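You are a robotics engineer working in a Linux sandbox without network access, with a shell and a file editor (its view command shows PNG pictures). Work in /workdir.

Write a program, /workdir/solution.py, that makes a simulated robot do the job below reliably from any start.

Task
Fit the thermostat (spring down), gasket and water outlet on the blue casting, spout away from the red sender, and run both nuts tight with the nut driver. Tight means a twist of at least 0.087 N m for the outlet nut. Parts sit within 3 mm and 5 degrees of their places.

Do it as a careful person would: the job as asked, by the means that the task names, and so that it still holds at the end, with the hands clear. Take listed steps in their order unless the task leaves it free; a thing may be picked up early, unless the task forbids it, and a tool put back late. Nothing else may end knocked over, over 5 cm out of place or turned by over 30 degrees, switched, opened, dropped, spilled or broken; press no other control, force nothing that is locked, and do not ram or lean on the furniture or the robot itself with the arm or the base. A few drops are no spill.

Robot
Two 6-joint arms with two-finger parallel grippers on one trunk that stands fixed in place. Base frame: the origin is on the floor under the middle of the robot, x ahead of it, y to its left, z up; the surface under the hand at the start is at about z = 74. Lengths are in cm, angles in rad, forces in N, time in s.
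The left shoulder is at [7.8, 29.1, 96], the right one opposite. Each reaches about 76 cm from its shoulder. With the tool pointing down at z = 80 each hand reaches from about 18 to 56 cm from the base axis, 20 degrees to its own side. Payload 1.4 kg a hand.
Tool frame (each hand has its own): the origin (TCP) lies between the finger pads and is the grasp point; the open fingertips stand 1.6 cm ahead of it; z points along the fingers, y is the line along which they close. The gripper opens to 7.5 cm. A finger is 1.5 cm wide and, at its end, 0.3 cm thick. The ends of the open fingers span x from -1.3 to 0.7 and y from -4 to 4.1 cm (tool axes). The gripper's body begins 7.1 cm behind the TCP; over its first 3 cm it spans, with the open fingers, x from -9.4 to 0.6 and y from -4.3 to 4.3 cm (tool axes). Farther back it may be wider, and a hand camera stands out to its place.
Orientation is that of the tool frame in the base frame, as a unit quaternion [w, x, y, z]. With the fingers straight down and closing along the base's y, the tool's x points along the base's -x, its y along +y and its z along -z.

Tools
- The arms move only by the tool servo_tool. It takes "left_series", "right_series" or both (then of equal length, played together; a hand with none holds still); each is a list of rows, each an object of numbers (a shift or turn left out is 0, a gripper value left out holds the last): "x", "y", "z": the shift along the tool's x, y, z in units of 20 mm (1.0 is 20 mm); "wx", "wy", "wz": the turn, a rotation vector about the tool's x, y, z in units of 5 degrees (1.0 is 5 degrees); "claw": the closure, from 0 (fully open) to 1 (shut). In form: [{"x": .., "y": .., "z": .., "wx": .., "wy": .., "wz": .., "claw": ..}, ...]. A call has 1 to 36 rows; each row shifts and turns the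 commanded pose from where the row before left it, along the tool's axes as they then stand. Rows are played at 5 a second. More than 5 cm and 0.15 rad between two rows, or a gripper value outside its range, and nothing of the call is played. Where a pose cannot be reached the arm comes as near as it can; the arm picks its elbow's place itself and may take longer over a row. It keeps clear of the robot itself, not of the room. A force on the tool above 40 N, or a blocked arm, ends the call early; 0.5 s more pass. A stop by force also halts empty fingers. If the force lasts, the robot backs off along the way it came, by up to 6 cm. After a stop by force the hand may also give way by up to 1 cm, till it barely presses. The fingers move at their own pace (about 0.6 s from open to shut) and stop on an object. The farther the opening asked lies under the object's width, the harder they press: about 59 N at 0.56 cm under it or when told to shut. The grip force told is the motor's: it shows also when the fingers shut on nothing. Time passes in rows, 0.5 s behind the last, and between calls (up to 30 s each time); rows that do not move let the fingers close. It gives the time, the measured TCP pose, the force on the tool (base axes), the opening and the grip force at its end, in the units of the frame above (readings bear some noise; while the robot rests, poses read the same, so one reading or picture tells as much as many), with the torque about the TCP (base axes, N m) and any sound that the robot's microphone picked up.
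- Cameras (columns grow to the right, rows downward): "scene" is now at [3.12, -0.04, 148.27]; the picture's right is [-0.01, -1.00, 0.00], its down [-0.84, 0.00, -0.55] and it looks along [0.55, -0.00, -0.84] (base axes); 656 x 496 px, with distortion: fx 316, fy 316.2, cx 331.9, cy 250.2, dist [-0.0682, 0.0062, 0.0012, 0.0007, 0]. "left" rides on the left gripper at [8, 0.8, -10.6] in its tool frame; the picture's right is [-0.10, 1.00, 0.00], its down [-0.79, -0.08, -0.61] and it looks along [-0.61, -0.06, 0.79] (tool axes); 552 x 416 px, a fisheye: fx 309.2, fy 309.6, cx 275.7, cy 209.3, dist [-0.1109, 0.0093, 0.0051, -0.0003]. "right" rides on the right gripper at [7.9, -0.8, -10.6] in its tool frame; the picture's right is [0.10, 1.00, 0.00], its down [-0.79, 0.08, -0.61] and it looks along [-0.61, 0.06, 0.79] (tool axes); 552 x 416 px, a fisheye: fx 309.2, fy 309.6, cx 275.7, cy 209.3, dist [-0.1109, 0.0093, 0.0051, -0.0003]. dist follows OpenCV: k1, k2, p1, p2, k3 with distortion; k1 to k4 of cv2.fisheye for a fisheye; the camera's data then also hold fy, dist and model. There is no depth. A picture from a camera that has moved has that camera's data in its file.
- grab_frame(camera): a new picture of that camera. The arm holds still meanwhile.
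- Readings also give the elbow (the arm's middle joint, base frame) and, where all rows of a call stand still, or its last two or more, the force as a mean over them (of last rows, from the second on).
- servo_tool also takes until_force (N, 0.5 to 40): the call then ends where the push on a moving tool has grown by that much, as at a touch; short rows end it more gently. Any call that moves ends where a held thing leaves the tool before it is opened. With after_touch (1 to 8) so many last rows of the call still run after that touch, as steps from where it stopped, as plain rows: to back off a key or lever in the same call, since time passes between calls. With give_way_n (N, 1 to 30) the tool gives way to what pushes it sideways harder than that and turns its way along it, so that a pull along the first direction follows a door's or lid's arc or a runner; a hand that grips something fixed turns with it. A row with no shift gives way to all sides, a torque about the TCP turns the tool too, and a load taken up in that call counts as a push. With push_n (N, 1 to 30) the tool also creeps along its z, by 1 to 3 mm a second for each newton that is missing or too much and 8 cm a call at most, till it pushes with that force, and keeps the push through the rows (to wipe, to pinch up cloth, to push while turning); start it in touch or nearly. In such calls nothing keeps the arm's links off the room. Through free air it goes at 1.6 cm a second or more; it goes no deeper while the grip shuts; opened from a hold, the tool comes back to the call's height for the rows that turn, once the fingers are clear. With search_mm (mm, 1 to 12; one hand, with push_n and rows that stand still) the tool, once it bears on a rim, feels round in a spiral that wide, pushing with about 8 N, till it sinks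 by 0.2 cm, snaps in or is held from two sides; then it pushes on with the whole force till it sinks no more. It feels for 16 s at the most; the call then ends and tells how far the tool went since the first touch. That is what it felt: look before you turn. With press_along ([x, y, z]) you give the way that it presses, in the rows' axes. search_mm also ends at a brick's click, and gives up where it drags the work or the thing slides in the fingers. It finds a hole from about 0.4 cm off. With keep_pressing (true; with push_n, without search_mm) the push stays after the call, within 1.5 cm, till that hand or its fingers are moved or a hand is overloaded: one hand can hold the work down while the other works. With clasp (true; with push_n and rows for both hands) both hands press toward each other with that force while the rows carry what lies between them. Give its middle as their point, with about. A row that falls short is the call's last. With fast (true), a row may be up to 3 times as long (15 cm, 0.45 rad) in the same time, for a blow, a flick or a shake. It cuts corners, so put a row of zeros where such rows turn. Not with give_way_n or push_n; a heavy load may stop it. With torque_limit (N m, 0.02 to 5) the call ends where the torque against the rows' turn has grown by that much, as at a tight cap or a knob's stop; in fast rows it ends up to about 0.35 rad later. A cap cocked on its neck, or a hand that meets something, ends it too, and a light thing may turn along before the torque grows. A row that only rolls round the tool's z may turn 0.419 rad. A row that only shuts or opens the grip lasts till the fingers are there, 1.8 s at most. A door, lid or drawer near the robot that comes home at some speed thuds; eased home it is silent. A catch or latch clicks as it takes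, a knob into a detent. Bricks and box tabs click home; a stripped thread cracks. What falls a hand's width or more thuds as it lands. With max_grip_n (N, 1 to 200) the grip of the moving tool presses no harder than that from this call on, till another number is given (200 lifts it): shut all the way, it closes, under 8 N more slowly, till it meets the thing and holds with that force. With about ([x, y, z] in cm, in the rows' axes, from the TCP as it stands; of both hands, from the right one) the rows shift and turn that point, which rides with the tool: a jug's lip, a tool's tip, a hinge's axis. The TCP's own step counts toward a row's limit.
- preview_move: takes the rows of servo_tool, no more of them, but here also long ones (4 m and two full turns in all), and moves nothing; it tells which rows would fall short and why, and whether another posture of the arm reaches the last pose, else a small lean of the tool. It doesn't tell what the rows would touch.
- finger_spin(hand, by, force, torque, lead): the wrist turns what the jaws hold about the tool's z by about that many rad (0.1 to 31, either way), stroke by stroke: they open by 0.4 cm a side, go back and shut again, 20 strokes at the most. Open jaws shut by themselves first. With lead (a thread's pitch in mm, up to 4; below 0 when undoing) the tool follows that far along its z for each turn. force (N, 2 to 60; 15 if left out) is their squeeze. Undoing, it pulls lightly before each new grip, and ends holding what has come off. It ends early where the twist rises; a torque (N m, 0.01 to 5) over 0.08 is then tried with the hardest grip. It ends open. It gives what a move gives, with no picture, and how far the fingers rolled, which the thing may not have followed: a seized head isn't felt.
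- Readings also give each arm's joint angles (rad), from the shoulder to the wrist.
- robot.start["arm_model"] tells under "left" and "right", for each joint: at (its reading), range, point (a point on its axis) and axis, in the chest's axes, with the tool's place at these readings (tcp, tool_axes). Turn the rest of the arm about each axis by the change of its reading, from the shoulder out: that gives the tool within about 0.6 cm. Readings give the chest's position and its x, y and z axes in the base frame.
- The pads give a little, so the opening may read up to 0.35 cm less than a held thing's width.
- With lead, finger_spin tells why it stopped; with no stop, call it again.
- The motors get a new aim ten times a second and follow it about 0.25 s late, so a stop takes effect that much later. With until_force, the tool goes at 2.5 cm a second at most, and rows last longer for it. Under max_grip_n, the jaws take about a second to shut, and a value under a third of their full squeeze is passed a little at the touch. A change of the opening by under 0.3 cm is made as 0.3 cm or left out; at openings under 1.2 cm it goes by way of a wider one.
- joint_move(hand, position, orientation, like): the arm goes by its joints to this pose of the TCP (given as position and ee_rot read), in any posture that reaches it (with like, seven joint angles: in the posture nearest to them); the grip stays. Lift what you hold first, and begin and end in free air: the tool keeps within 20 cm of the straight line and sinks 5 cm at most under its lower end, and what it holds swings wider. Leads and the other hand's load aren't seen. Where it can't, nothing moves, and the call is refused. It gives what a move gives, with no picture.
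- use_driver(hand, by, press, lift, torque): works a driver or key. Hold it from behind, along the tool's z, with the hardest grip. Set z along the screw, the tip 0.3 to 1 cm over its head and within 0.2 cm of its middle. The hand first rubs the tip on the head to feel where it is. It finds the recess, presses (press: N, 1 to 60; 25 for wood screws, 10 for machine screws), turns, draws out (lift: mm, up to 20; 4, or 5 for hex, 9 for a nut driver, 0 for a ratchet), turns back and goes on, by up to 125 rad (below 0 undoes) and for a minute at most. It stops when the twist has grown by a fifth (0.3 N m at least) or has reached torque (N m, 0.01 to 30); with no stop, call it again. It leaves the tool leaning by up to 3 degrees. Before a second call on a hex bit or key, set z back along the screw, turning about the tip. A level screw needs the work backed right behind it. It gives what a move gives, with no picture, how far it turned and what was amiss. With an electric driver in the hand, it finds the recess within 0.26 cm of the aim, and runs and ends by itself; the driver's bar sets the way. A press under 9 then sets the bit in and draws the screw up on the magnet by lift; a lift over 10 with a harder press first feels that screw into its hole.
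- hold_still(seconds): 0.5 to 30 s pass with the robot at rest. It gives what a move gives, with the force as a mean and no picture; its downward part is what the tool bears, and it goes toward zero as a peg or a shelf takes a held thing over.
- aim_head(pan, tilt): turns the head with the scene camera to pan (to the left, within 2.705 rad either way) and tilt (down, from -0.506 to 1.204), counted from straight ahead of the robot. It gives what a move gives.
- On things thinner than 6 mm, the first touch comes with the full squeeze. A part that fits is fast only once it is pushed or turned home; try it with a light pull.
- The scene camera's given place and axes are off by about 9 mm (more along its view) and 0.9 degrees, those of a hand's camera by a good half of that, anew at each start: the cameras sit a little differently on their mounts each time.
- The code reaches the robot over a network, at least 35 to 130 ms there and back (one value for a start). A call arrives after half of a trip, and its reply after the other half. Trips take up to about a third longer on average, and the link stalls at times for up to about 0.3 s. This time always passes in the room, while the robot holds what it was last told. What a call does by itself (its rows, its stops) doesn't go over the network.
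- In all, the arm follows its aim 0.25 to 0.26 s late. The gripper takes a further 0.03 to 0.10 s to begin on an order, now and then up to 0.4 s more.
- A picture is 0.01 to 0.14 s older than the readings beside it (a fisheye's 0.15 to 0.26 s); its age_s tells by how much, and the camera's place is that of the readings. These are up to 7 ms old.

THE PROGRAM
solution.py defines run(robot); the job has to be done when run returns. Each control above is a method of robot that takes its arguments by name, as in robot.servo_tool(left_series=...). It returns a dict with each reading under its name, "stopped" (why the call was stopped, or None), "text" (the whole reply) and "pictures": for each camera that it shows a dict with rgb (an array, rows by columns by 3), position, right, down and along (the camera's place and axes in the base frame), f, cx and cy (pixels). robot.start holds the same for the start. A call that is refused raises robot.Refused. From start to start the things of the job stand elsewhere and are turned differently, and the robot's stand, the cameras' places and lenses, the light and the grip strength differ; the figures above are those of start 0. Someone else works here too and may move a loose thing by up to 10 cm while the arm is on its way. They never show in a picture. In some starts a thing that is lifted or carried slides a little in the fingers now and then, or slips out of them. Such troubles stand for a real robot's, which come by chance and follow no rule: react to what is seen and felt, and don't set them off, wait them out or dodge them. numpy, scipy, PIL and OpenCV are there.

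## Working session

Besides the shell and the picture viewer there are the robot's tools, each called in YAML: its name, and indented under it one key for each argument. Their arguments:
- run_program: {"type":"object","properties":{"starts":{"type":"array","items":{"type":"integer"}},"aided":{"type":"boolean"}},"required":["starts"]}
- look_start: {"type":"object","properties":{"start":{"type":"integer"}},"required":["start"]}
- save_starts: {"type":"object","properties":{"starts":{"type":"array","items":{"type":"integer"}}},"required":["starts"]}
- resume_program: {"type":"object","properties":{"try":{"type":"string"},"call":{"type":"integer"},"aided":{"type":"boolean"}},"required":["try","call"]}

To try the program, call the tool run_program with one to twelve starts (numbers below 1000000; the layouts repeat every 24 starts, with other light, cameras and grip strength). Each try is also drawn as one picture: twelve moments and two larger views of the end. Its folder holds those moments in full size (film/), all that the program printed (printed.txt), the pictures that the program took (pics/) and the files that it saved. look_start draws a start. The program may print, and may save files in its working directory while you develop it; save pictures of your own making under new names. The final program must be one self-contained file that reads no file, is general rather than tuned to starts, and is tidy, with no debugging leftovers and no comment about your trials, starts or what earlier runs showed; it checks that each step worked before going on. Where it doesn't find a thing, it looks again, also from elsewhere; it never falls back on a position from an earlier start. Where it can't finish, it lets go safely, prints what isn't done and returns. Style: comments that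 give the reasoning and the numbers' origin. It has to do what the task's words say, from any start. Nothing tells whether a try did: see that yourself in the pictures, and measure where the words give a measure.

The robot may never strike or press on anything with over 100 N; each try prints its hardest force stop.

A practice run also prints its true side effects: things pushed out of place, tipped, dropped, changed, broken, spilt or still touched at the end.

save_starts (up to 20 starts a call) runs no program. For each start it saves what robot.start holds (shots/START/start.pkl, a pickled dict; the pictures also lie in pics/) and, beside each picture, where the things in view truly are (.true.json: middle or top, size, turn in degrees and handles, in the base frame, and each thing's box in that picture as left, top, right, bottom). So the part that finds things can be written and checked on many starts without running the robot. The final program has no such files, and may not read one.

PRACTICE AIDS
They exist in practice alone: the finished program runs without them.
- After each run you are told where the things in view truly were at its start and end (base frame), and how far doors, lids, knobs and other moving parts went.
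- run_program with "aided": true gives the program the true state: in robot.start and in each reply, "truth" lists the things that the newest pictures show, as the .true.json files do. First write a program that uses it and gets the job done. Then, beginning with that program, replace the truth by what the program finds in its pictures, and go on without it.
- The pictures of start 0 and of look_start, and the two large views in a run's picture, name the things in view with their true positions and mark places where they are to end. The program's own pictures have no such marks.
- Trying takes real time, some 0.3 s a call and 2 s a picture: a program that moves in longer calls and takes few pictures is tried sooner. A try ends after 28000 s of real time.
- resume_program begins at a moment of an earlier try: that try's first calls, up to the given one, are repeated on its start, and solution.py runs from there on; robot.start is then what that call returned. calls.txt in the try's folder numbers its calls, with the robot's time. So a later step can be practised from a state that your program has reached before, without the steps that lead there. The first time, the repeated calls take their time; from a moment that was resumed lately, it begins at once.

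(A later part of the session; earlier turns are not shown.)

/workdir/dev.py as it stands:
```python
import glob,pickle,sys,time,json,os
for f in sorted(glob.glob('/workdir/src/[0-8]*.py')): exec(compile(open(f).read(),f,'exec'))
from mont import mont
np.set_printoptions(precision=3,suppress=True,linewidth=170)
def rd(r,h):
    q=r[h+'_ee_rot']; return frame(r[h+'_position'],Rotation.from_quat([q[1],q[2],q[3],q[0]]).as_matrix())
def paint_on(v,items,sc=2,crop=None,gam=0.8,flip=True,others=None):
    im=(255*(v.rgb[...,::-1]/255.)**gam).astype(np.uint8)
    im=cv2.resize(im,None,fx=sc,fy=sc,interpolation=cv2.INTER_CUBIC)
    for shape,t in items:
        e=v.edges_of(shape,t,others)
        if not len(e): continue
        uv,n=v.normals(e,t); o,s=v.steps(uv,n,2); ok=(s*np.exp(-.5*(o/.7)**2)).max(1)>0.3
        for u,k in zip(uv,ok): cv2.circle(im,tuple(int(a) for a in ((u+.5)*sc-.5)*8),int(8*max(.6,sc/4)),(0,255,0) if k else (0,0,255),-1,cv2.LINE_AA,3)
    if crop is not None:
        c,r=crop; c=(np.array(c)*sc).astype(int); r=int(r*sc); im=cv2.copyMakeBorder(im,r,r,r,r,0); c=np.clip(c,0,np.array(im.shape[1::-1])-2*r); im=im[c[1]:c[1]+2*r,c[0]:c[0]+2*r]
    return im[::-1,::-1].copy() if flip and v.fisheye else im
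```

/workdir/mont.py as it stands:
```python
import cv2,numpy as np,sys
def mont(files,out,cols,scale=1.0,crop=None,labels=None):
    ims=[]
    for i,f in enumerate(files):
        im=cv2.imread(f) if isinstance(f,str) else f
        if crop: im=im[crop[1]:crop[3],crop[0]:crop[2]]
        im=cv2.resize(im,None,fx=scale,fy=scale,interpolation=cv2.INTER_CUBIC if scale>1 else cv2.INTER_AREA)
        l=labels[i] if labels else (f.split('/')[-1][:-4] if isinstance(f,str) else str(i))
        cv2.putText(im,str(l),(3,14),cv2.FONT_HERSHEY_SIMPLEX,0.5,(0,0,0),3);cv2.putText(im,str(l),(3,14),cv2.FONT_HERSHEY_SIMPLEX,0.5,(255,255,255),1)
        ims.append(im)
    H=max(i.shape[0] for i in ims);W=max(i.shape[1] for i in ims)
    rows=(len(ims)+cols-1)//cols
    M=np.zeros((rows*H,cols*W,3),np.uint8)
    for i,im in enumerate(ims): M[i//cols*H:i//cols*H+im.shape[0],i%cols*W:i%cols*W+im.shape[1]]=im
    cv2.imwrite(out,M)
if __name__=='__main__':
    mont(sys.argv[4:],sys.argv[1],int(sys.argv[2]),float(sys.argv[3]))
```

View /workdir/start0/pics/000_scene.png

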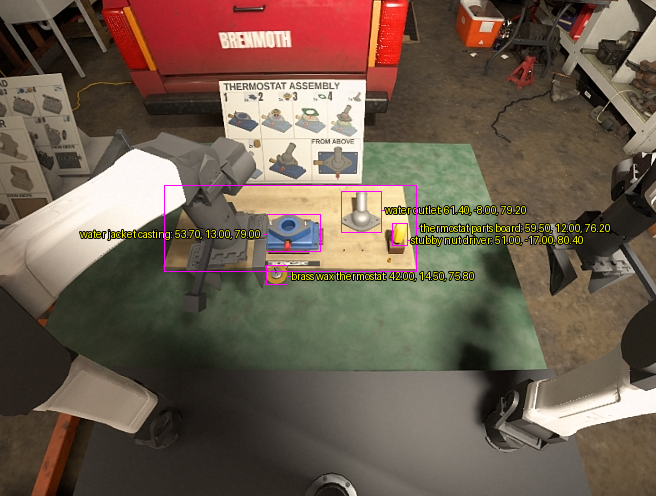

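```bash
cd /workdir; cat start0/pics/000_scene.true.json 2>/dev/null | head -c 4000; echo; ls start0/pics; ls runs/005_start2 runs/005_start2/pics runs/004_start2/pics runs/006_start2/pics runs/005_start13/pics | grep -v json | tr '\n' ' '; cat tab.py; python tab.py
```

```text
000_left.json
000_left.png
000_right.json
000_right.png
000_scene.json
000_scene.png
runs/004_start2/pics: 000_left.png 000_right.png 000_scene.png 022_left.png 026_left.png 029_left.png 032_left.png 036_left.png 038_left.png 040_left.png 044_left.png 049_right.png 052_right.png 056_right.png 058_right.png 061_right.png  runs/005_start13/pics: 000_left.png 000_right.png 000_scene.png 005_scene.png 007_left.png 010_left.png 012_left.png 015_left.png 017_left.png 019_left.png 022_left.png 024_left.png 027_left.png 029_left.png 031_left.png 034_left.png 037_left.png 040_left.png 042_left.png 044_left.png 047_left.png 049_left.png 053_right.png 056_right.png 058_right.png 060_right.png 063_right.png 065_right.png 067_right.png 070_right.png 072_right.png 075_right.png 077_right.png 079_right.png 083_right.png 085_right.png 088_right.png 090_right.png 092_right.png 095_right.png 100_right.png 103_right.png 104_left.png 106_right.png 108_right.png 109_left.png 112_right.png 113_left.png 115_right.png 116_left.png  runs/005_start2: calls.txt film film.png log.pkl pics printed.txt solution.py  runs/005_start2/pics: 000_left.png 000_right.png 000_scene.png 005_scene.png 007_left.png 010_left.png 012_left.png 015_left.png 017_left.png 019_left.png 022_left.png 024_left.png 027_left.png 029_left.png 031_left.png 034_left.png 037_left.png 040_left.png 042_left.png 044_left.png 047_left.png 049_left.png 053_right.png 056_right.png 058_right.png 060_right.png 063_right.png 065_right.png 067_right.png 070_right.png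 072_right.png 075_right.png 077_right.png 079_right.png 083_right.png 085_right.png 088_right.png 090_right.png 092_right.png 095_right.png 100_right.png 103_right.png 104_left.png 106_right.png 108_right.png 109_left.png 112_right.png 113_left.png 115_right.png 116_left.png  runs/006_start2/pics: 000_left.png 000_right.png 000_scene.png 058_right.png 059_left.png 062_right.png 063_left.png 065_right.png 067_right.png 068_left.png 071_right.png 075_right.png 081_right.png 086_right.png 091_right.png 095_right.png 100_right.png 105_right.png 110_right.png 112_right.png 114_right.png 116_right.png 121_left.png 122_right.png 125_left.png import json,pickle,glob,os
for s in sorted(int(x) for x in os.listdir('shots')):
    th={}
    for c in ['scene','left','right']:
        for t in json.load(open(f'shots/{s}/pics/000_{c}.true.json'))['things']:
            th[(t['name'],tuple(t['centre']))]=t
    d=pickle.load(open(f'shots/{s}/start.pkl','rb'))
    print('--',s,d['left_position'],d['right_position'],d['head pan, tilt'])
    for k in sorted(th):
        t=th[k]; print('    %-24s'%t['name'],t['centre'],t['size'],t['yaw'],t['tilt'],t['foot_top_z'],{a:b for a,b in t.items() if a not in('name','centre','size','yaw','tilt','foot_top_z','box')} or '')
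-- 0 [28.71, 17.16, 98.65] [27.69, -43.85, 98.4] [-0.005, 0.991]
    brass wax thermostat     [42.0, 14.5, 75.8] [5.4, 5.4, 3.7] -160.0 0 [74.0, 77.7] 
    outlet gasket            [61.0, 34.0, 76.4] [11.6, 7.4, 0.2] -90.0 0 [76.3, 76.4] 
    outlet nut               [42.5, -4.1, 74.4] [1.0, 1.2, 0.9] -63.0 0 [74.0, 74.9] 
    outlet nut               [46.8, -15.0, 75.9] [1.0, 1.2, 0.9] 66.0 0 [75.5, 76.4] 
    stubby nut driver        [51.0, -17.0, 80.4] [2.8, 3.2, 9.8] -90.0 0 [75.5, 85.3] 
    thermostat parts board   [59.5, 12.0, 76.2] [68.0, 30.0, 4.5] -90.0 0 [74.0, 78.5] 
    water jacket casting     [53.7, 13.0, 79.0] [18.0, 10.7, 7.1] -90.0 0 [75.5, 82.6] 
    water outlet             [61.4, -8.0, 79.2] [11.6, 10.1, 7.5] -90.0 0 [75.5, 83.0] 
-- 1 [30.44, 13.59, 98.66] [29.69, -15.4, 98.64] [-0.042, 1.021]
    brass wax thermostat     [35.1, -0.3, 75.9] [5.4, 5.4, 3.7] -2.0 55 [72.6, 79.1] 
    outlet gasket            [56.0, 24.0, 76.4] [11.6, 7.4, 0.2] -90.0 0 [76.3, 76.4] 
    outlet nut               [37.5, -21.1, 74.4] [1.0, 1.2, 0.9] -41.0 0 [74.0, 74.9] 
    outlet nut               [40.3, -24.9, 75.9] [1.0, 1.2, 0.9] -156.0 0 [75.5, 76.4] 
    stubby nut driver        [46.0, -27.0, 80.4] [2.8, 3.2, 9.8] -90.0 0 [75.5, 85.3] 
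    thermostat parts board   [54.5, 2.0, 76.2] [68.0, 30.0, 4.5] -90.0 0 [74.0, 78.5] 
    water jacket casting     [48.7, 3.0, 79.0] [18.0, 10.7, 7.1] -90.0 0 [75.5, 82.6] 
    water outlet             [62.8, 5.7, 79.2] [11.6, 10.1, 7.5] -14.0 0 [75.5, 83.0] 
-- 2 [29.64, 15.61, 98.62] [30.02, -14.92, 98.67] [0.047, 1.011]
    brass wax thermostat     [35.2, -0.1, 75.8] [5.4, 5.4, 3.7] 169.0 0 [74.0, 77.7] 
    outlet gasket            [56.0, 24.0, 76.4] [11.6, 7.4, 0.2] -90.0 0 [76.3, 76.4] 
    outlet nut               [37.6, 5.0, 74.4] [1.0, 1.2, 0.9] 54.0 0 [74.0, 74.9] 
    outlet nut               [40.8, -15.0, 75.9] [1.0, 1.2, 0.9] 28.0 0 [75.5, 76.4] 
    stubby nut driver        [46.0, -27.0, 80.4] [2.8, 3.2, 9.8] -90.0 0 [75.5, 85.3] 
    thermostat parts board   [54.5, 2.0, 76.2] [68.0, 30.0, 4.5] -90.0 0 [74.0, 78.5] 
    water jacket casting     [48.7, 3.0, 79.0] [18.0, 10.7, 7.1] -90.0 0 [75.5, 82.6] 
    water outlet             [59.9, -16.4, 79.2] [11.6, 10.1, 7.5] -99.0 0 [75.5, 83.0] 
-- 3 [32.16, 22.92, 98.64] [26.7, -6.34, 98.64] [-0.049, 0.927]
    brass wax thermostat     [38.2, 24.3, 75.8] [5.4, 5.4, 3.7] 94.0 0 [74.0, 77.7] 
    outlet gasket            [56.0, 24.0, 76.4] [11.6, 7.4, 0.2] -90.0 0 [76.3, 76.4] 
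    outlet nut               [37.7, 8.0, 74.4] [1.0, 1.2, 0.9] -149.0 0 [74.0, 74.9] 
    outlet nut               [38.2, 5.3, 74.4] [1.0, 1.2, 0.9] -157.0 0 [74.0, 74.9] 
    stubby nut driver        [46.0, -27.0, 80.4] [2.8, 3.2, 9.8] -90.0 0 [75.5, 85.3] 
    thermostat parts board   [54.5, 2.0, 76.2] [68.0, 30.0, 4.5] -90.0 0 [74.0, 78.5] 
    water jacket casting     [48.7, 3.0, 79.0] [18.0, 10.7, 7.1] -90.0 0 [75.5, 82.6] 
    water outlet             [56.6, -20.7, 79.2] [11.6, 10.1, 7.5] 71.0 0 [75.5, 83.0] 
-- 4 [27.95, 31.37, 98.64] [27.27, -2.41, 98.66] [0.206, 0.97]
    brass wax thermostat     [40.5, 35.3, 75.9] [5.4, 5.4, 3.7] 43.0 56 [71.8, 79.9] 
    outlet gasket            [61.0, 34.0, 76.4] [11.6, 7.4, 0.2] -90.0 0 [76.3, 76.4] 
    outlet nut               [43.5, 25.6, 74.5] [1.0, 1.2, 0.9] 90.0 90 [73.8, 75.2] 
    stubby nut driver        [51.0, -17.0, 80.4] [2.8, 3.2, 9.8] -90.0 0 [75.5, 85.3] 
    thermostat parts board   [59.5, 12.0, 76.2] [68.0, 30.0, 4.5] -90.0 0 [74.0, 78.5] 
    water jacket casting     [53.7, 13.0, 79.0] [18.0, 10.7, 7.1] -90.0 0 [75.5, 82.6] 
    water outlet             [56.5, -6.5, 79.2] [11.6, 10.1, 7.5] -19.0 0 [75.5, 83.0] 
-- 5 [33.96, 30.76, 98.66] [26.75, -6.05, 98.66] [0.417, 0.976]
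    brass wax thermostat     [37.2, 9.3, 75.8] [5.4, 5.4, 3.7] 2.0 0 [74.0, 77.7] 
    outlet gasket            [56.0, 29.0, 76.4] [11.6, 7.4, 0.2] -90.0 0 [76.3, 76.4] 
    outlet nut               [39.8, -1.1, 75.9] [1.0, 1.2, 0.9] 134.0 0 [75.5, 76.4] 
    outlet nut               [40.0, 18.3, 75.9] [1.0, 1.2, 0.9] -30.0 0 [75.5, 76.4] 
    stubby nut driver        [46.0, -22.0, 80.4] [2.8, 3.2, 9.8] -90.0 0 [75.5, 85.3] 
    thermostat parts board   [54.5, 7.0, 76.2] [68.0, 30.0, 4.5] -90.0 0 [74.0, 78.5] 
    water jacket casting     [48.7, 8.0, 79.0] [18.0, 10.7, 7.1] -90.0 0 [75.5, 82.6] 
    water outlet             [63.4, 7.9, 79.2] [11.6, 10.1, 7.5] 174.0 0 [75.5, 83.0] 
-- 6 [25.01, 47.45, 98.62] [27.04, -44.84, 98.53] [0.155, 1.166]
    brass wax thermostat     [44.2, 27.1, 77.3] [5.4, 5.4, 3.7] 158.0 0 [75.5, 79.2] 
    outlet gasket            [56.0, 24.0, 76.4] [11.6, 7.4, 0.2] -90.0 0 [76.3, 76.4] 
    outlet nut               [40.0, 6.3, 75.9] [1.0, 1.2, 0.9] 93.0 0 [75.5, 76.4] 
    outlet nut               [41.9, -22.1, 75.9] [1.0, 1.2, 0.9] -3.0 0 [75.5, 76.4] 
    stubby nut driver        [46.0, -27.0, 80.4] [2.8, 3.2, 9.8] -90.0 0 [75.5, 85.3] 
    water outlet             [60.3, -18.6, 79.2] [11.6, 10.1, 7.5] -134.0 0 [75.5, 83.0] 
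-- 7 [27.32, 44.91, 98.56] [30.46, -13.65, 98.66] [-0.005, 1.011]
    brass wax thermostat     [45.9, 21.0, 77.3] [5.4, 5.4, 3.7] -142.0 0 [75.5, 79.2] 
    outlet gasket            [56.0, 14.0, 76.4] [11.6, 7.4, 0.2] -90.0 0 [76.3, 76.4] 
    outlet nut               [36.6, -1.5, 74.4] [1.0, 1.2, 0.9] 73.0 0 [74.0, 74.9] 
    outlet nut               [39.8, -18.2, 75.9] [1.0, 1.2, 0.9] 36.0 0 [75.5, 76.4] 
    stubby nut driver        [46.0, -37.0, 80.4] [2.8, 3.2, 9.8] -90.0 0 [75.5, 85.3] 
    thermostat parts board   [54.5, -8.0, 76.2] [68.0, 30.0, 4.5] -90.0 0 [74.0, 78.5] 
    water jacket casting     [48.6, -7.0, 79.0] [18.0, 10.7, 7.1] -90.0 0 [75.5, 82.6] 
    water outlet             [60.8, -28.5, 79.2] [11.6, 10.1, 7.5] -46.0 0 [75.5, 83.0] 
-- 8 [33.3, 21.57, 98.63] [28.48, -42.34, 98.37] [0.007, 1.047]
    brass wax thermostat     [36.3, 25.8, 75.8] [5.4, 5.4, 3.7] -45.0 0 [74.0, 77.7] 
    outlet gasket            [56.0, 29.0, 76.4] [11.6, 7.4, 0.2] -90.0 0 [76.3, 76.4] 
    outlet nut               [35.6, 15.7, 74.4] [1.0, 1.2, 0.9] 137.0 0 [74.0, 74.9] 
    outlet nut               [42.3, -16.6, 75.9] [1.0, 1.2, 0.9] -29.0 0 [75.5, 76.4] 
    stubby nut driver        [46.0, -22.0, 80.4] [2.8, 3.2, 9.8] -90.0 0 [75.5, 85.3] 
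    thermostat parts board   [54.5, 7.0, 76.2] [68.0, 30.0, 4.5] -90.0 0 [74.0, 78.5] 
    water jacket casting     [48.7, 8.0, 79.0] [18.0, 10.7, 7.1] -90.0 0 [75.5, 82.6] 
    water outlet             [60.5, -11.4, 79.2] [11.6, 10.1, 7.5] 87.0 0 [75.5, 83.0] 
-- 9 [26.45, 45.38, 98.56] [31.46, -11.14, 98.69] [0.141, 0.864]
    brass wax thermostat     [38.1, 8.2, 75.8] [5.4, 5.4, 3.7] -93.0 0 [74.0, 77.7] 
    outlet gasket            [56.0, 24.0, 76.4] [11.6, 7.4, 0.2] -90.0 0 [76.3, 76.4] 
    outlet nut               [35.6, -11.1, 74.4] [1.0, 1.2, 0.9] -144.0 0 [74.0, 74.9] 
    outlet nut               [39.0, -16.4, 74.5] [1.0, 1.2, 0.9] 95.0 90 [74.0, 75.0] 
    stubby nut driver        [46.0, -27.0, 80.4] [2.8, 3.2, 9.8] -90.0 0 [75.5, 85.3] 
    thermostat parts board   [54.5, 2.0, 76.2] [68.0, 30.0, 4.5] -90.0 0 [74.0, 78.5] 
    water jacket casting     [48.7, 3.0, 79.0] [18.0, 10.7, 7.1] -90.0 0 [75.5, 82.6] 
    water outlet             [57.7, -15.4, 79.2] [11.6, 10.1, 7.5] 66.0 0 [75.5, 83.0] 
-- 10 [33.05, 21.63, 98.66] [28.16, -43.15, 102.55] [0.164, 0.948]
    brass wax thermostat     [45.0, 31.4, 77.3] [5.4, 5.4, 3.7] 119.0 0 [75.5, 79.2] 
    outlet gasket            [56.0, 29.0, 76.4] [11.6, 7.4, 0.2] -90.0 0 [76.3, 76.4] 
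    outlet nut               [35.8, -9.9, 74.4] [1.0, 1.2, 0.9] -171.0 0 [74.0, 74.9] 
    outlet nut               [41.2, -5.0, 75.9] [1.0, 1.2, 0.9] -2.0 0 [75.5, 76.4] 
    stubby nut driver        [46.0, -22.0, 80.4] [2.8, 3.2, 9.8] -90.0 0 [75.5, 85.3] 
    thermostat parts board   [54.5, 7.0, 76.2] [68.0, 30.0, 4.5] -90.0 0 [74.0, 78.5] 
    water jacket casting     [48.7, 8.0, 79.0] [18.0, 10.7, 7.1] -90.0 0 [75.5, 82.6] 
    water outlet             [58.2, -11.4, 79.2] [11.6, 10.1, 7.5] -118.0 0 [75.5, 83.0] 
-- 11 [27.37, 1.56, 98.69] [19.17, -52.23, 98.65] [-0.243, 0.972]
    brass wax thermostat     [38.1, -18.9, 75.8] [5.4, 5.4, 3.7] -176.0 0 [74.0, 77.7] 
    outlet gasket            [56.0, 14.0, 76.4] [11.6, 7.4, 0.2] -90.0 0 [76.3, 76.4] 
    outlet nut               [40.4, -35.9, 75.9] [1.0, 1.2, 0.9] -81.0 0 [75.5, 76.4] 
    outlet nut               [40.7, -28.6, 75.9] [1.0, 1.2, 0.9] -26.0 0 [75.5, 76.4] 
    stubby nut driver        [46.0, -37.0, 80.4] [2.8, 3.2, 9.8] -90.0 0 [75.5, 85.3] 
    thermostat parts board   [54.5, -8.0, 76.2] [68.0, 30.0, 4.5] -90.0 0 [74.0, 78.5] 
    water jacket casting     [48.6, -7.0, 79.0] [18.0, 10.7, 7.1] -90.0 0 [75.5, 82.6] 
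    water outlet             [51.0, -26.7, 79.2] [11.6, 10.1, 7.5] 153.0 0 [75.5, 83.0] 
-- 12 [31.67, 10.75, 98.66] [25.32, -47.03, 98.58] [-0.024, 1.011]
    brass wax thermostat     [35.2, 6.4, 75.8] [5.4, 5.4, 3.7] -57.0 0 [74.0, 77.7] 
    outlet gasket            [56.0, 24.0, 76.4] [11.6, 7.4, 0.2] -90.0 0 [76.3, 76.4] 
    outlet nut               [37.0, -21.2, 74.4] [1.0, 1.2, 0.9] -21.0 0 [74.0, 74.9] 
    outlet nut               [37.7, -6.9, 74.4] [1.0, 1.2, 0.9] 80.0 0 [74.0, 74.9] 
    stubby nut driver        [46.0, -27.0, 80.4] [2.8, 3.2, 9.8] -90.0 0 [75.5, 85.3] 
    thermostat parts board   [54.5, 2.0, 76.2] [68.0, 30.0, 4.5] -90.0 0 [74.0, 78.5] 
    water jacket casting     [48.7, 3.0, 79.0] [18.0, 10.7, 7.1] -90.0 0 [75.5, 82.6] 
    water outlet             [54.7, -16.5, 79.2] [11.6, 10.1, 7.5] 143.0 0 [75.5, 83.0] 
-- 13 [29.85, 14.96, 98.66] [30.96, -12.82, 98.66] [-0.075, 1.019]
    brass wax thermostat     [37.0, 17.2, 75.8] [5.4, 5.4, 3.7] 142.0 0 [74.0, 77.7] 
    outlet gasket            [56.0, 24.0, 76.4] [11.6, 7.4, 0.2] -90.0 0 [76.3, 76.4] 
    outlet nut               [35.7, -16.5, 74.4] [1.0, 1.2, 0.9] -121.0 0 [74.0, 74.9] 
    outlet nut               [37.5, -6.1, 74.4] [1.0, 1.2, 0.9] -31.0 0 [74.0, 74.9] 
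    stubby nut driver        [46.0, -27.0, 80.4] [2.8, 3.2, 9.8] -90.0 0 [75.5, 85.3] 
    thermostat parts board   [54.5, 2.0, 76.2] [68.0, 30.0, 4.5] -90.0 0 [74.0, 78.5] 
    water jacket casting     [48.7, 3.0, 79.0] [18.0, 10.7, 7.1] -90.0 0 [75.5, 82.6] 
    water outlet             [56.4, -18.0, 79.2] [11.6, 10.1, 7.5] -90.0 0 [75.5, 83.0] 
-- 14 [29.31, 15.88, 102.82] [30.96, -12.55, 98.66] [0.159, 0.995]
    brass wax thermostat     [36.5, 19.9, 75.8] [5.4, 5.4, 3.7] -121.0 0 [74.0, 77.7] 
    outlet gasket            [56.0, 24.0, 76.4] [11.6, 7.4, 0.2] -90.0 0 [76.3, 76.4] 
    outlet nut               [37.7, 5.5, 74.4] [1.0, 1.2, 0.9] 88.0 0 [74.0, 74.9] 
    outlet nut               [41.8, -23.9, 75.9] [1.0, 1.2, 0.9] 62.0 0 [75.5, 76.4] 
    stubby nut driver        [46.0, -27.0, 80.4] [2.8, 3.2, 9.8] -90.0 0 [75.5, 85.3] 
    thermostat parts board   [54.5, 2.0, 76.2] [68.0, 30.0, 4.5] -90.0 0 [74.0, 78.5] 
    water jacket casting     [48.7, 3.0, 79.0] [18.0, 10.7, 7.1] -90.0 0 [75.5, 82.6] 
    water outlet             [62.3, -13.1, 79.2] [11.6, 10.1, 7.5] 164.0 0 [75.5, 83.0] 
-- 15 [24.83, 47.74, 98.58] [30.97, -12.7, 98.67] [0.061, 0.902]
    brass wax thermostat     [43.3, 31.3, 77.3] [5.4, 5.4, 3.7] -140.0 0 [75.5, 79.2] 
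    outlet gasket            [56.0, 29.0, 76.4] [11.6, 7.4, 0.2] -90.0 0 [76.3, 76.4] 
    outlet nut               [37.7, -17.9, 74.4] [1.0, 1.2, 0.9] -141.0 0 [74.0, 74.9] 
    outlet nut               [47.6, -16.7, 75.9] [1.0, 1.2, 0.9] -54.0 0 [75.5, 76.4] 
    stubby nut driver        [46.0, -22.0, 80.4] [2.8, 3.2, 9.8] -90.0 0 [75.5, 85.3] 
    thermostat parts board   [54.5, 7.0, 76.2] [68.0, 30.0, 4.5] -90.0 0 [74.0, 78.5] 
    water jacket casting     [48.7, 8.0, 79.0] [18.0, 10.7, 7.1] -90.0 0 [75.5, 82.6] 
    water outlet             [61.0, -10.5, 79.2] [11.6, 10.1, 7.5] 116.0 0 [75.5, 83.0] 
-- 16 [26.65, 6.47, 98.66] [28.8, -16.85, 102.12] [0.145, 1.044]
    brass wax thermostat     [35.0, 0.3, 75.8] [5.4, 5.4, 3.7] -89.0 0 [74.0, 77.7] 
    outlet gasket            [56.0, 19.0, 76.4] [11.6, 7.4, 0.2] -90.0 0 [76.3, 76.4] 
    outlet nut               [37.7, -19.1, 74.4] [1.0, 1.2, 0.9] -133.0 0 [74.0, 74.9] 
    outlet nut               [44.6, -16.0, 75.9] [1.0, 1.2, 0.9] 104.0 0 [75.5, 76.4] 
    stubby nut driver        [46.0, -32.0, 80.4] [2.8, 3.2, 9.8] -90.0 0 [75.5, 85.3] 
    thermostat parts board   [54.5, -3.0, 76.2] [68.0, 30.0, 4.5] -90.0 0 [74.0, 78.5] 
    water jacket casting     [48.6, -2.0, 79.0] [18.0, 10.7, 7.1] -90.0 0 [75.5, 82.6] 
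    water outlet             [62.5, -10.4, 79.2] [11.6, 10.1, 7.5] -81.0 0 [75.5, 83.0] 
-- 17 [26.7, 45.1, 101.89] [29.95, -14.81, 98.65] [0.021, 1.005]
    brass wax thermostat     [46.9, 21.3, 77.3] [5.4, 5.4, 3.7] 104.0 0 [75.5, 79.2] 
    outlet gasket            [56.0, 19.0, 76.4] [11.6, 7.4, 0.2] -90.0 0 [76.3, 76.4] 
    outlet nut               [36.0, -24.3, 74.4] [1.0, 1.2, 0.9] 104.0 0 [74.0, 74.9] 
    outlet nut               [38.6, -2.9, 74.4] [1.0, 1.2, 0.9] -25.0 0 [74.0, 74.9] 
    stubby nut driver        [46.0, -32.0, 80.4] [2.8, 3.2, 9.8] -90.0 0 [75.5, 85.3] 
    thermostat parts board   [54.5, -3.0, 76.2] [68.0, 30.0, 4.5] -90.0 0 [74.0, 78.5] 
    water jacket casting     [48.6, -2.0, 79.0] [18.0, 10.7, 7.1] -90.0 0 [75.5, 82.6] 
    water outlet             [57.8, -23.3, 79.2] [11.6, 10.1, 7.5] 144.0 0 [75.5, 83.0] 
-- 18 [27.11, 44.3, 98.54] [24.77, -47.84, 98.48] [0.251, 1.175]
    brass wax thermostat     [35.9, -10.9, 75.9] [5.4, 5.4, 3.7] -135.0 56 [71.8, 79.9] 
    outlet gasket            [56.0, 24.0, 76.4] [11.6, 7.4, 0.2] -90.0 0 [76.3, 76.4] 
    outlet nut               [42.7, -21.2, 75.9] [1.0, 1.2, 0.9] 94.0 0 [75.5, 76.4] 
    outlet nut               [44.0, -17.4, 75.9] [1.0, 1.2, 0.9] 82.0 0 [75.5, 76.4] 
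    stubby nut driver        [46.0, -27.0, 80.4] [2.8, 3.2, 9.8] -90.0 0 [75.5, 85.3] 
    water outlet             [61.8, -0.4, 79.2] [11.6, 10.1, 7.5] -72.0 0 [75.5, 83.0] 
-- 19 [29.95, 14.62, 102.63] [31.4, -11.46, 98.69] [-0.058, 0.937]
    brass wax thermostat     [35.1, 11.0, 75.8] [5.4, 5.4, 3.7] 113.0 0 [74.0, 77.7] 
    outlet gasket            [56.0, 29.0, 76.4] [11.6, 7.4, 0.2] -90.0 0 [76.3, 76.4] 
    outlet nut               [38.4, 22.6, 74.4] [1.0, 1.2, 0.9] -70.0 0 [74.0, 74.9] 
    outlet nut               [46.2, -16.5, 75.9] [1.0, 1.2, 0.9] -25.0 0 [75.5, 76.4] 
    stubby nut driver        [46.0, -22.0, 80.4] [2.8, 3.2, 9.8] -90.0 0 [75.5, 85.3] 
    thermostat parts board   [54.5, 7.0, 76.2] [68.0, 30.0, 4.5] -90.0 0 [74.0, 78.5] 
    water jacket casting     [48.7, 8.0, 79.0] [18.0, 10.7, 7.1] -90.0 0 [75.5, 82.6] 
    water outlet             [56.5, -15.7, 79.2] [11.6, 10.1, 7.5] 40.0 0 [75.5, 83.0] 
-- 20 [30.4, 14.09, 98.66] [25.48, -46.75, 98.41] [-0.199, 0.883]
    brass wax thermostat     [36.6, 10.5, 75.8] [5.4, 5.4, 3.7] 115.0 0 [74.0, 77.7] 
    outlet gasket            [56.0, 19.0, 76.4] [11.6, 7.4, 0.2] -90.0 0 [76.3, 76.4] 
    outlet nut               [39.0, -1.2, 74.5] [1.0, 1.2, 0.9] 91.0 90 [73.8, 75.2] 
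    outlet nut               [44.7, -14.3, 75.9] [1.0, 1.2, 0.9] -132.0 0 [75.5, 76.4] 
    stubby nut driver        [46.0, -32.0, 80.4] [2.8, 3.2, 9.8] -90.0 0 [75.5, 85.3] 
    thermostat parts board   [54.5, -3.0, 76.2] [68.0, 30.0, 4.5] -90.0 0 [74.0, 78.5] 
    water jacket casting     [48.6, -2.0, 79.0] [18.0, 10.7, 7.1] -90.0 0 [75.5, 82.6] 
    water outlet             [53.6, -19.7, 79.2] [11.6, 10.1, 7.5] 73.0 0 [75.5, 83.0] 
-- 21 [32.54, 22.66, 101.63] [26.51, -6.98, 98.63] [0.119, 1.012]
    brass wax thermostat     [35.1, 2.9, 75.8] [5.4, 5.4, 3.7] 165.0 0 [74.0, 77.7] 
    outlet gasket            [56.0, 24.0, 76.4] [11.6, 7.4, 0.2] -90.0 0 [76.3, 76.4] 
    outlet nut               [36.0, 10.2, 74.4] [1.0, 1.2, 0.9] -161.0 0 [74.0, 74.9] 
    outlet nut               [39.0, 12.8, 74.5] [1.0, 1.2, 0.9] 90.0 90 [74.0, 75.0] 
    stubby nut driver        [46.0, -27.0, 80.4] [2.8, 3.2, 9.8] -90.0 0 [75.5, 85.3] 
    thermostat parts board   [54.5, 2.0, 76.2] [68.0, 30.0, 4.5] -90.0 0 [74.0, 78.5] 
    water jacket casting     [48.7, 3.0, 79.0] [18.0, 10.7, 7.1] -90.0 0 [75.5, 82.6] 
    water outlet             [61.1, -14.3, 79.2] [11.6, 10.1, 7.5] -105.0 0 [75.5, 83.0] 
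-- 22 [25.71, 9.62, 101.1] [32.23, -22.57, 100.72] [-0.157, 1.005]
    brass wax thermostat     [37.1, -0.6, 75.8] [5.4, 5.4, 3.7] 88.0 0 [74.0, 77.7] 
    outlet gasket            [56.0, 14.0, 76.4] [11.6, 7.4, 0.2] -90.0 0 [76.3, 76.4] 
    outlet nut               [35.3, -6.5, 74.4] [1.0, 1.2, 0.9] 98.0 0 [74.0, 74.9] 
    outlet nut               [40.9, -9.8, 75.9] [1.0, 1.2, 0.9] -136.0 0 [75.5, 76.4] 
    stubby nut driver        [46.0, -37.0, 80.4] [2.8, 3.2, 9.8] -90.0 0 [75.5, 85.3] 
    thermostat parts board   [54.5, -8.0, 76.2] [68.0, 30.0, 4.5] -90.0 0 [74.0, 78.5] 
    water jacket casting     [48.6, -7.0, 79.0] [18.0, 10.7, 7.1] -90.0 0 [75.5, 82.6] 
    water outlet             [62.9, -23.3, 79.2] [11.6, 10.1, 7.5] -21.0 0 [75.5, 83.0] 
-- 23 [28.72, 17.03, 98.68] [30.85, -12.9, 98.67] [-0.042, 0.983]
    brass wax thermostat     [41.4, 20.6, 77.4] [5.4, 5.4, 3.7] -113.0 7 [75.1, 79.7] 
    outlet gasket            [56.0, 24.0, 76.4] [11.6, 7.4, 0.2] -90.0 0 [76.3, 76.4] 
    outlet nut               [38.7, -3.5, 74.4] [1.0, 1.2, 0.9] -23.0 0 [74.0, 74.9] 
    outlet nut               [39.6, 0.3, 75.9] [1.0, 1.2, 0.9] 37.0 0 [75.5, 76.4] 
    stubby nut driver        [46.0, -27.0, 80.4] [2.8, 3.2, 9.8] -90.0 0 [75.5, 85.3] 
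    thermostat parts board   [54.5, 2.0, 76.2] [68.0, 30.0, 4.5] -90.0 0 [74.0, 78.5] 
    water jacket casting     [48.7, 3.0, 79.0] [18.0, 10.7, 7.1] -90.0 0 [75.5, 82.6] 
    water outlet             [58.0, -17.7, 79.2] [11.6, 10.1, 7.5] 127.0 0 [75.5, 83.0] 
-- 24 [29.0, 16.36, 98.66] [27.56, -43.78, 98.39] [0.335, 1.159]
    brass wax thermostat     [42.0, 14.5, 75.8] [5.4, 5.4, 3.7] -161.0 0 [74.0, 77.7] 
    outlet gasket            [61.0, 34.0, 76.4] [11.6, 7.4, 0.2] -90.0 0 [76.3, 76.4] 
    outlet nut               [42.5, -4.1, 74.4] [1.0, 1.2, 0.9] -63.0 0 [74.0, 74.9] 
    outlet nut               [46.8, -15.0, 75.9] [1.0, 1.2, 0.9] 66.0 0 [75.5, 76.4] 
    stubby nut driver        [51.0, -17.0, 80.4] [2.8, 3.2, 9.8] -90.0 0 [75.5, 85.3] 
    thermostat parts board   [59.5, 12.0, 76.2] [68.0, 30.0, 4.5] -90.0 0 [74.0, 78.5] 
    water jacket casting     [53.7, 13.0, 79.0] [18.0, 10.7, 7.1] -90.0 0 [75.5, 82.6] 
    water outlet             [61.4, -8.0, 79.2] [11.6, 10.1, 7.5] -90.0 0 [75.5, 83.0] 
-- 25 [30.5, 13.51, 98.66] [30.64, -13.33, 98.68] [-0.003, 1.028]
    brass wax thermostat     [35.1, -0.3, 75.9] [5.4, 5.4, 3.7] -2.0 55 [72.6, 79.1] 
    outlet gasket            [56.0, 24.0, 76.4] [11.6, 7.4, 0.2] -90.0 0 [76.3, 76.4] 
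    outlet nut               [37.5, -21.1, 74.4] [1.0, 1.2, 0.9] -41.0 0 [74.0, 74.9] 
    outlet nut               [40.3, -24.9, 75.9] [1.0, 1.2, 0.9] -156.0 0 [75.5, 76.4] 
    stubby nut driver        [46.0, -27.0, 80.4] [2.8, 3.2, 9.8] -90.0 0 [75.5, 85.3] 
    thermostat parts board   [54.5, 2.0, 76.2] [68.0, 30.0, 4.5] -90.0 0 [74.0, 78.5] 
    water jacket casting     [48.7, 3.0, 79.0] [18.0, 10.7, 7.1] -90.0 0 [75.5, 82.6] 
    water outlet             [62.8, 5.7, 79.2] [11.6, 10.1, 7.5] -14.0 0 [75.5, 83.0] 
-- 26 [31.3, 11.96, 98.61] [29.35, -15.79, 98.66] [0.005, 0.997]
    brass wax thermostat     [35.2, -0.1, 75.8] [5.4, 5.4, 3.7] 169.0 0 [74.0, 77.7] 
    outlet gasket            [56.0, 24.0, 76.4] [11.6, 7.4, 0.2] -90.0 0 [76.3, 76.4] 
    outlet nut               [37.6, 5.0, 74.4] [1.0, 1.2, 0.9] 54.0 0 [74.0, 74.9] 
    outlet nut               [40.8, -15.0, 75.9] [1.0, 1.2, 0.9] 28.0 0 [75.5, 76.4] 
    stubby nut driver        [46.0, -27.0, 80.4] [2.8, 3.2, 9.8] -90.0 0 [75.5, 85.3] 
    thermostat parts board   [54.5, 2.0, 76.2] [68.0, 30.0, 4.5] -90.0 0 [74.0, 78.5] 
    water jacket casting     [48.7, 3.0, 79.0] [18.0, 10.7, 7.1] -90.0 0 [75.5, 82.6] 
    water outlet             [59.9, -16.4, 79.2] [11.6, 10.1, 7.5] -99.0 0 [75.5, 83.0] 
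-- 27 [33.28, 21.22, 98.67] [26.53, -6.84, 98.65] [0.075, 0.991]
    brass wax thermostat     [38.2, 24.3, 75.8] [5.4, 5.4, 3.7] 94.0 0 [74.0, 77.7] 
    outlet gasket            [56.0, 24.0, 76.4] [11.6, 7.4, 0.2] -90.0 0 [76.3, 76.4] 
    outlet nut               [37.7, 8.0, 74.4] [1.0, 1.2, 0.9] -149.0 0 [74.0, 74.9] 
    outlet nut               [38.2, 5.3, 74.4] [1.0, 1.2, 0.9] -157.0 0 [74.0, 74.9] 
    stubby nut driver        [46.0, -27.0, 80.4] [2.8, 3.2, 9.8] -90.0 0 [75.5, 85.3] 
    thermostat parts board   [54.5, 2.0, 76.2] [68.0, 30.0, 4.5] -90.0 0 [74.0, 78.5] 
    water jacket casting     [48.7, 3.0, 79.0] [18.0, 10.7, 7.1] -90.0 0 [75.5, 82.6] 
    water outlet             [56.6, -20.7, 79.2] [11.6, 10.1, 7.5] 71.0 0 [75.5, 83.0] 
-- 48 [27.63, 18.62, 103.38] [27.65, -43.83, 98.4] [-0.012, 0.984]
    brass wax thermostat     [42.0, 14.5, 75.8] [5.4, 5.4, 3.7] -161.0 0 [74.0, 77.7] 
    outlet gasket            [61.0, 34.0, 76.4] [11.6, 7.4, 0.2] -90.0 0 [76.3, 76.4] 
    outlet nut               [42.5, -4.1, 74.4] [1.0, 1.2, 0.9] -63.0 0 [74.0, 74.9] 
    outlet nut               [46.8, -15.0, 75.9] [1.0, 1.2, 0.9] 66.0 0 [75.5, 76.4] 
    stubby nut driver        [51.0, -17.0, 80.4] [2.8, 3.2, 9.8] -90.0 0 [75.5, 85.3] 
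    thermostat parts board   [59.5, 12.0, 76.2] [68.0, 30.0, 4.5] -90.0 0 [74.0, 78.5] 
    water jacket casting     [53.7, 13.0, 79.0] [18.0, 10.7, 7.1] -90.0 0 [75.5, 82.6] 
    water outlet             [61.4, -8.0, 79.2] [11.6, 10.1, 7.5] -90.0 0 [75.5, 83.0] 
-- 49 [31.21, 11.77, 98.66] [31.09, -12.5, 98.66] [0.03, 1.019]
    brass wax thermostat     [35.1, -0.3, 75.9] [5.4, 5.4, 3.7] -2.0 55 [72.6, 79.1] 
    outlet gasket            [56.0, 24.0, 76.4] [11.6, 7.4, 0.2] -90.0 0 [76.3, 76.4] 
    outlet nut               [37.5, -21.1, 74.4] [1.0, 1.2, 0.9] -41.0 0 [74.0, 74.9] 
    outlet nut               [40.3, -24.9, 75.9] [1.0, 1.2, 0.9] -156.0 0 [75.5, 76.4] 
    stubby nut driver        [46.0, -27.0, 80.4] [2.8, 3.2, 9.8] -90.0 0 [75.5, 85.3] 
    thermostat parts board   [54.5, 2.0, 76.2] [68.0, 30.0, 4.5] -90.0 0 [74.0, 78.5] 
    water jacket casting     [48.7, 3.0, 79.0] [18.0, 10.7, 7.1] -90.0 0 [75.5, 82.6] 
    water outlet             [62.8, 5.7, 79.2] [11.6, 10.1, 7.5] -14.0 0 [75.5, 83.0] 
```

```bash
cd /workdir; cat > t11.py <<'E'
from dev import *
for run in ('004_start2','005_start2','005_start13','006_start2'):
    L=pickle.load(open(f'runs/{run}/log.pkl','rb')); L=L[1] if isinstance(L,tuple) else L
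    print(run,[t for t,h,r,m in L])
L=pickle.load(open('runs/004_start2/log.pkl','rb'))
ims=[r['pictures'][h]['rgb'][::-1,::-1,::-1].copy() for t,h,r,m in L]
mont(ims[:12],'v/a.png',3,1.0,labels=[t for t,h,r,m in L])
E
python t11.py
```

```text
004_start2 ['a', 'thermo', 'thermo2', 'nut', 'cast', 'cast2', 'cast3', 'gasket', 'driver', 'driver2', 'outlet', 'outlet2', 'cast4']
005_start2 ['scene', 'left0', 'left1', 'left2', 'left3', 'left4', 'left5', 'left6', 'left7', 'left8', 'left9', 'left10', 'left11', 'left12', 'left13', 'left14', 'left15', 'left16', 'left17', 'right0', 'right1', 'right2', 'right3', 'right4', 'right5', 'right6', 'right7', 'right8', 'right9', 'right10', 'right11', 'right12', 'right13', 'right14', 'right15', 'right16', 'right17', 'side_open', 'side_shut', 'shut', 'front_shut', 'front_08', 'o08', 'front_05', 'o05', 'front_00', 'o00']
005_start13 ['scene', 'left0', 'left1', 'left2', 'left3', 'left4', 'left5', 'left6', 'left7', 'left8', 'left9', 'left10', 'left11', 'left12', 'left13', 'left14', 'left15', 'left16', 'left17', 'right0', 'right1', 'right2', 'right3', 'right4', 'right5', 'right6', 'right7', 'right8', 'right9', 'right10', 'right11', 'right12', 'right13', 'right14', 'right15', 'right16', 'right17', 'side_open', 'side_shut', 'shut', 'front_shut', 'front_08', 'o08', 'front_05', 'o05', 'front_00', 'o00']
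006_start2 ['g_side_open', 'own_open', 'g_side_shut', 'own_shut', 'g_front_shut', 'g_front_15', 'own_15', 'g_diag_15', 'g_far', 'th0', 'th1', 'out0', 'out1', 'out2', 'out3', 'drv_hover', 'drv_low', 'drv_grip', 'drv_up', 'drv_side', 'drv_own', 'drv_end']
```

View /workdir/v/a.png

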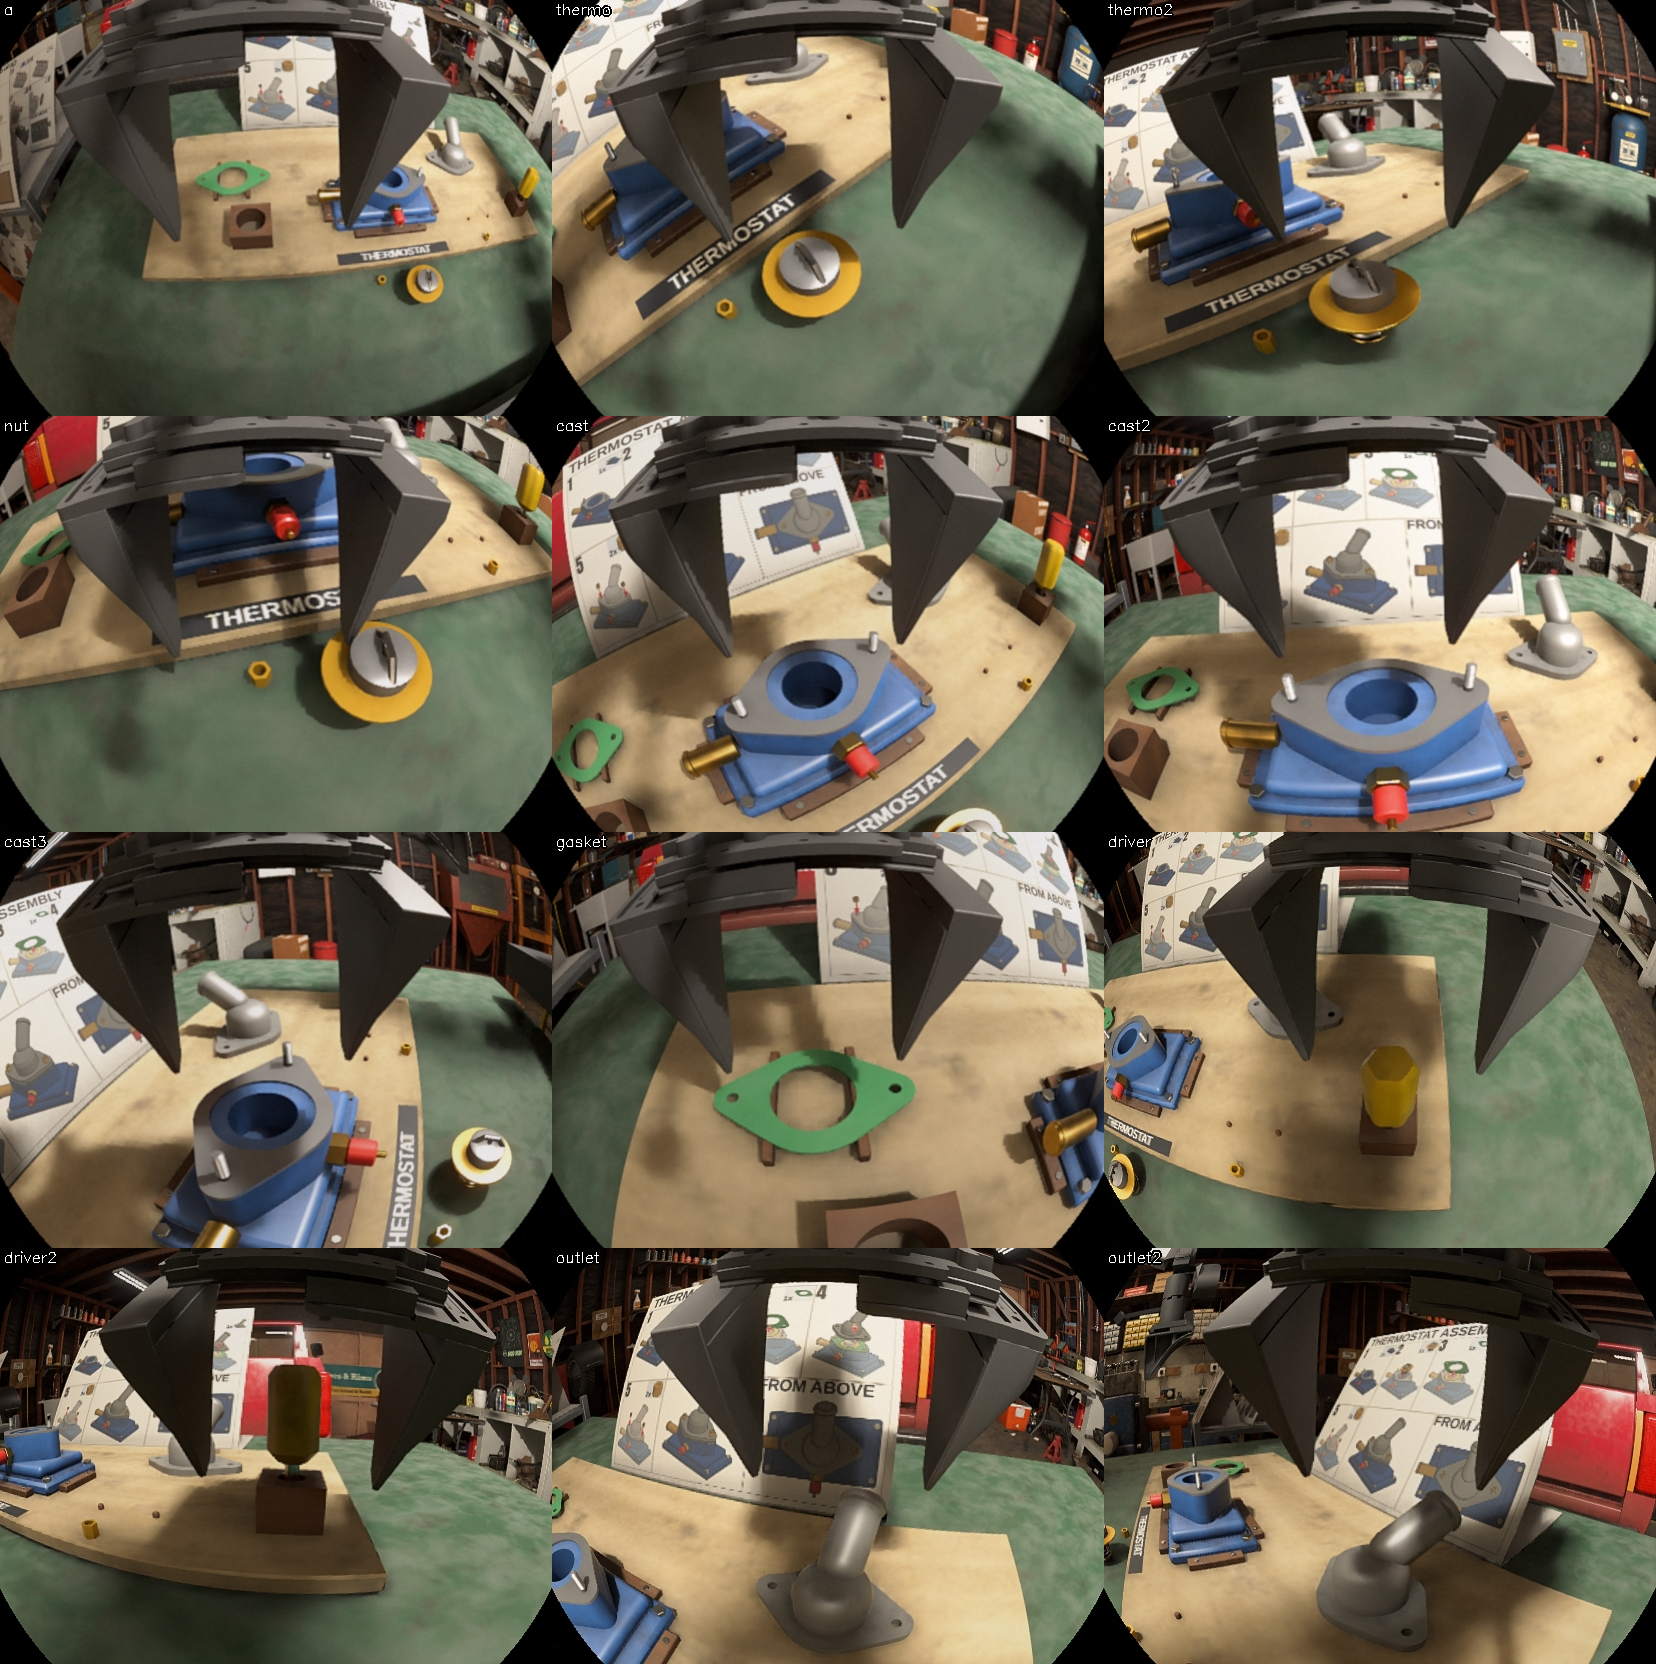

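```bash
cd /workdir; cat > t11.py <<'E'
from dev import *
L=pickle.load(open('runs/004_start2/log.pkl','rb'))
D={t:r['pictures'][h]['rgb'][::-1,::-1,::-1].copy() for t,h,r,m in L}
L=pickle.load(open('runs/006_start2/log.pkl','rb'))[1]
D.update({t:r['pictures'][h]['rgb'][::-1,::-1,::-1].copy() for t,h,r,m in L})
g=lambda im:(255*(im/255.)**0.7).astype(np.uint8)
ims=[g(D['cast'][200:416,110:400]),g(D['cast3'][200:416,130:420]),g(D['cast2'][200:416,120:430]),g(D['cast4'][200:416,120:430])]
mont(ims,'v/a.png',2,2.6)
ims=[g(D[k]) for k in ('th0','th1','out0','out1','out2','out3','drv_low','drv_up','drv_side')]
mont(ims,'v/b.png',3,1.0)
E
python t11.py
```

```text
(no output)
```

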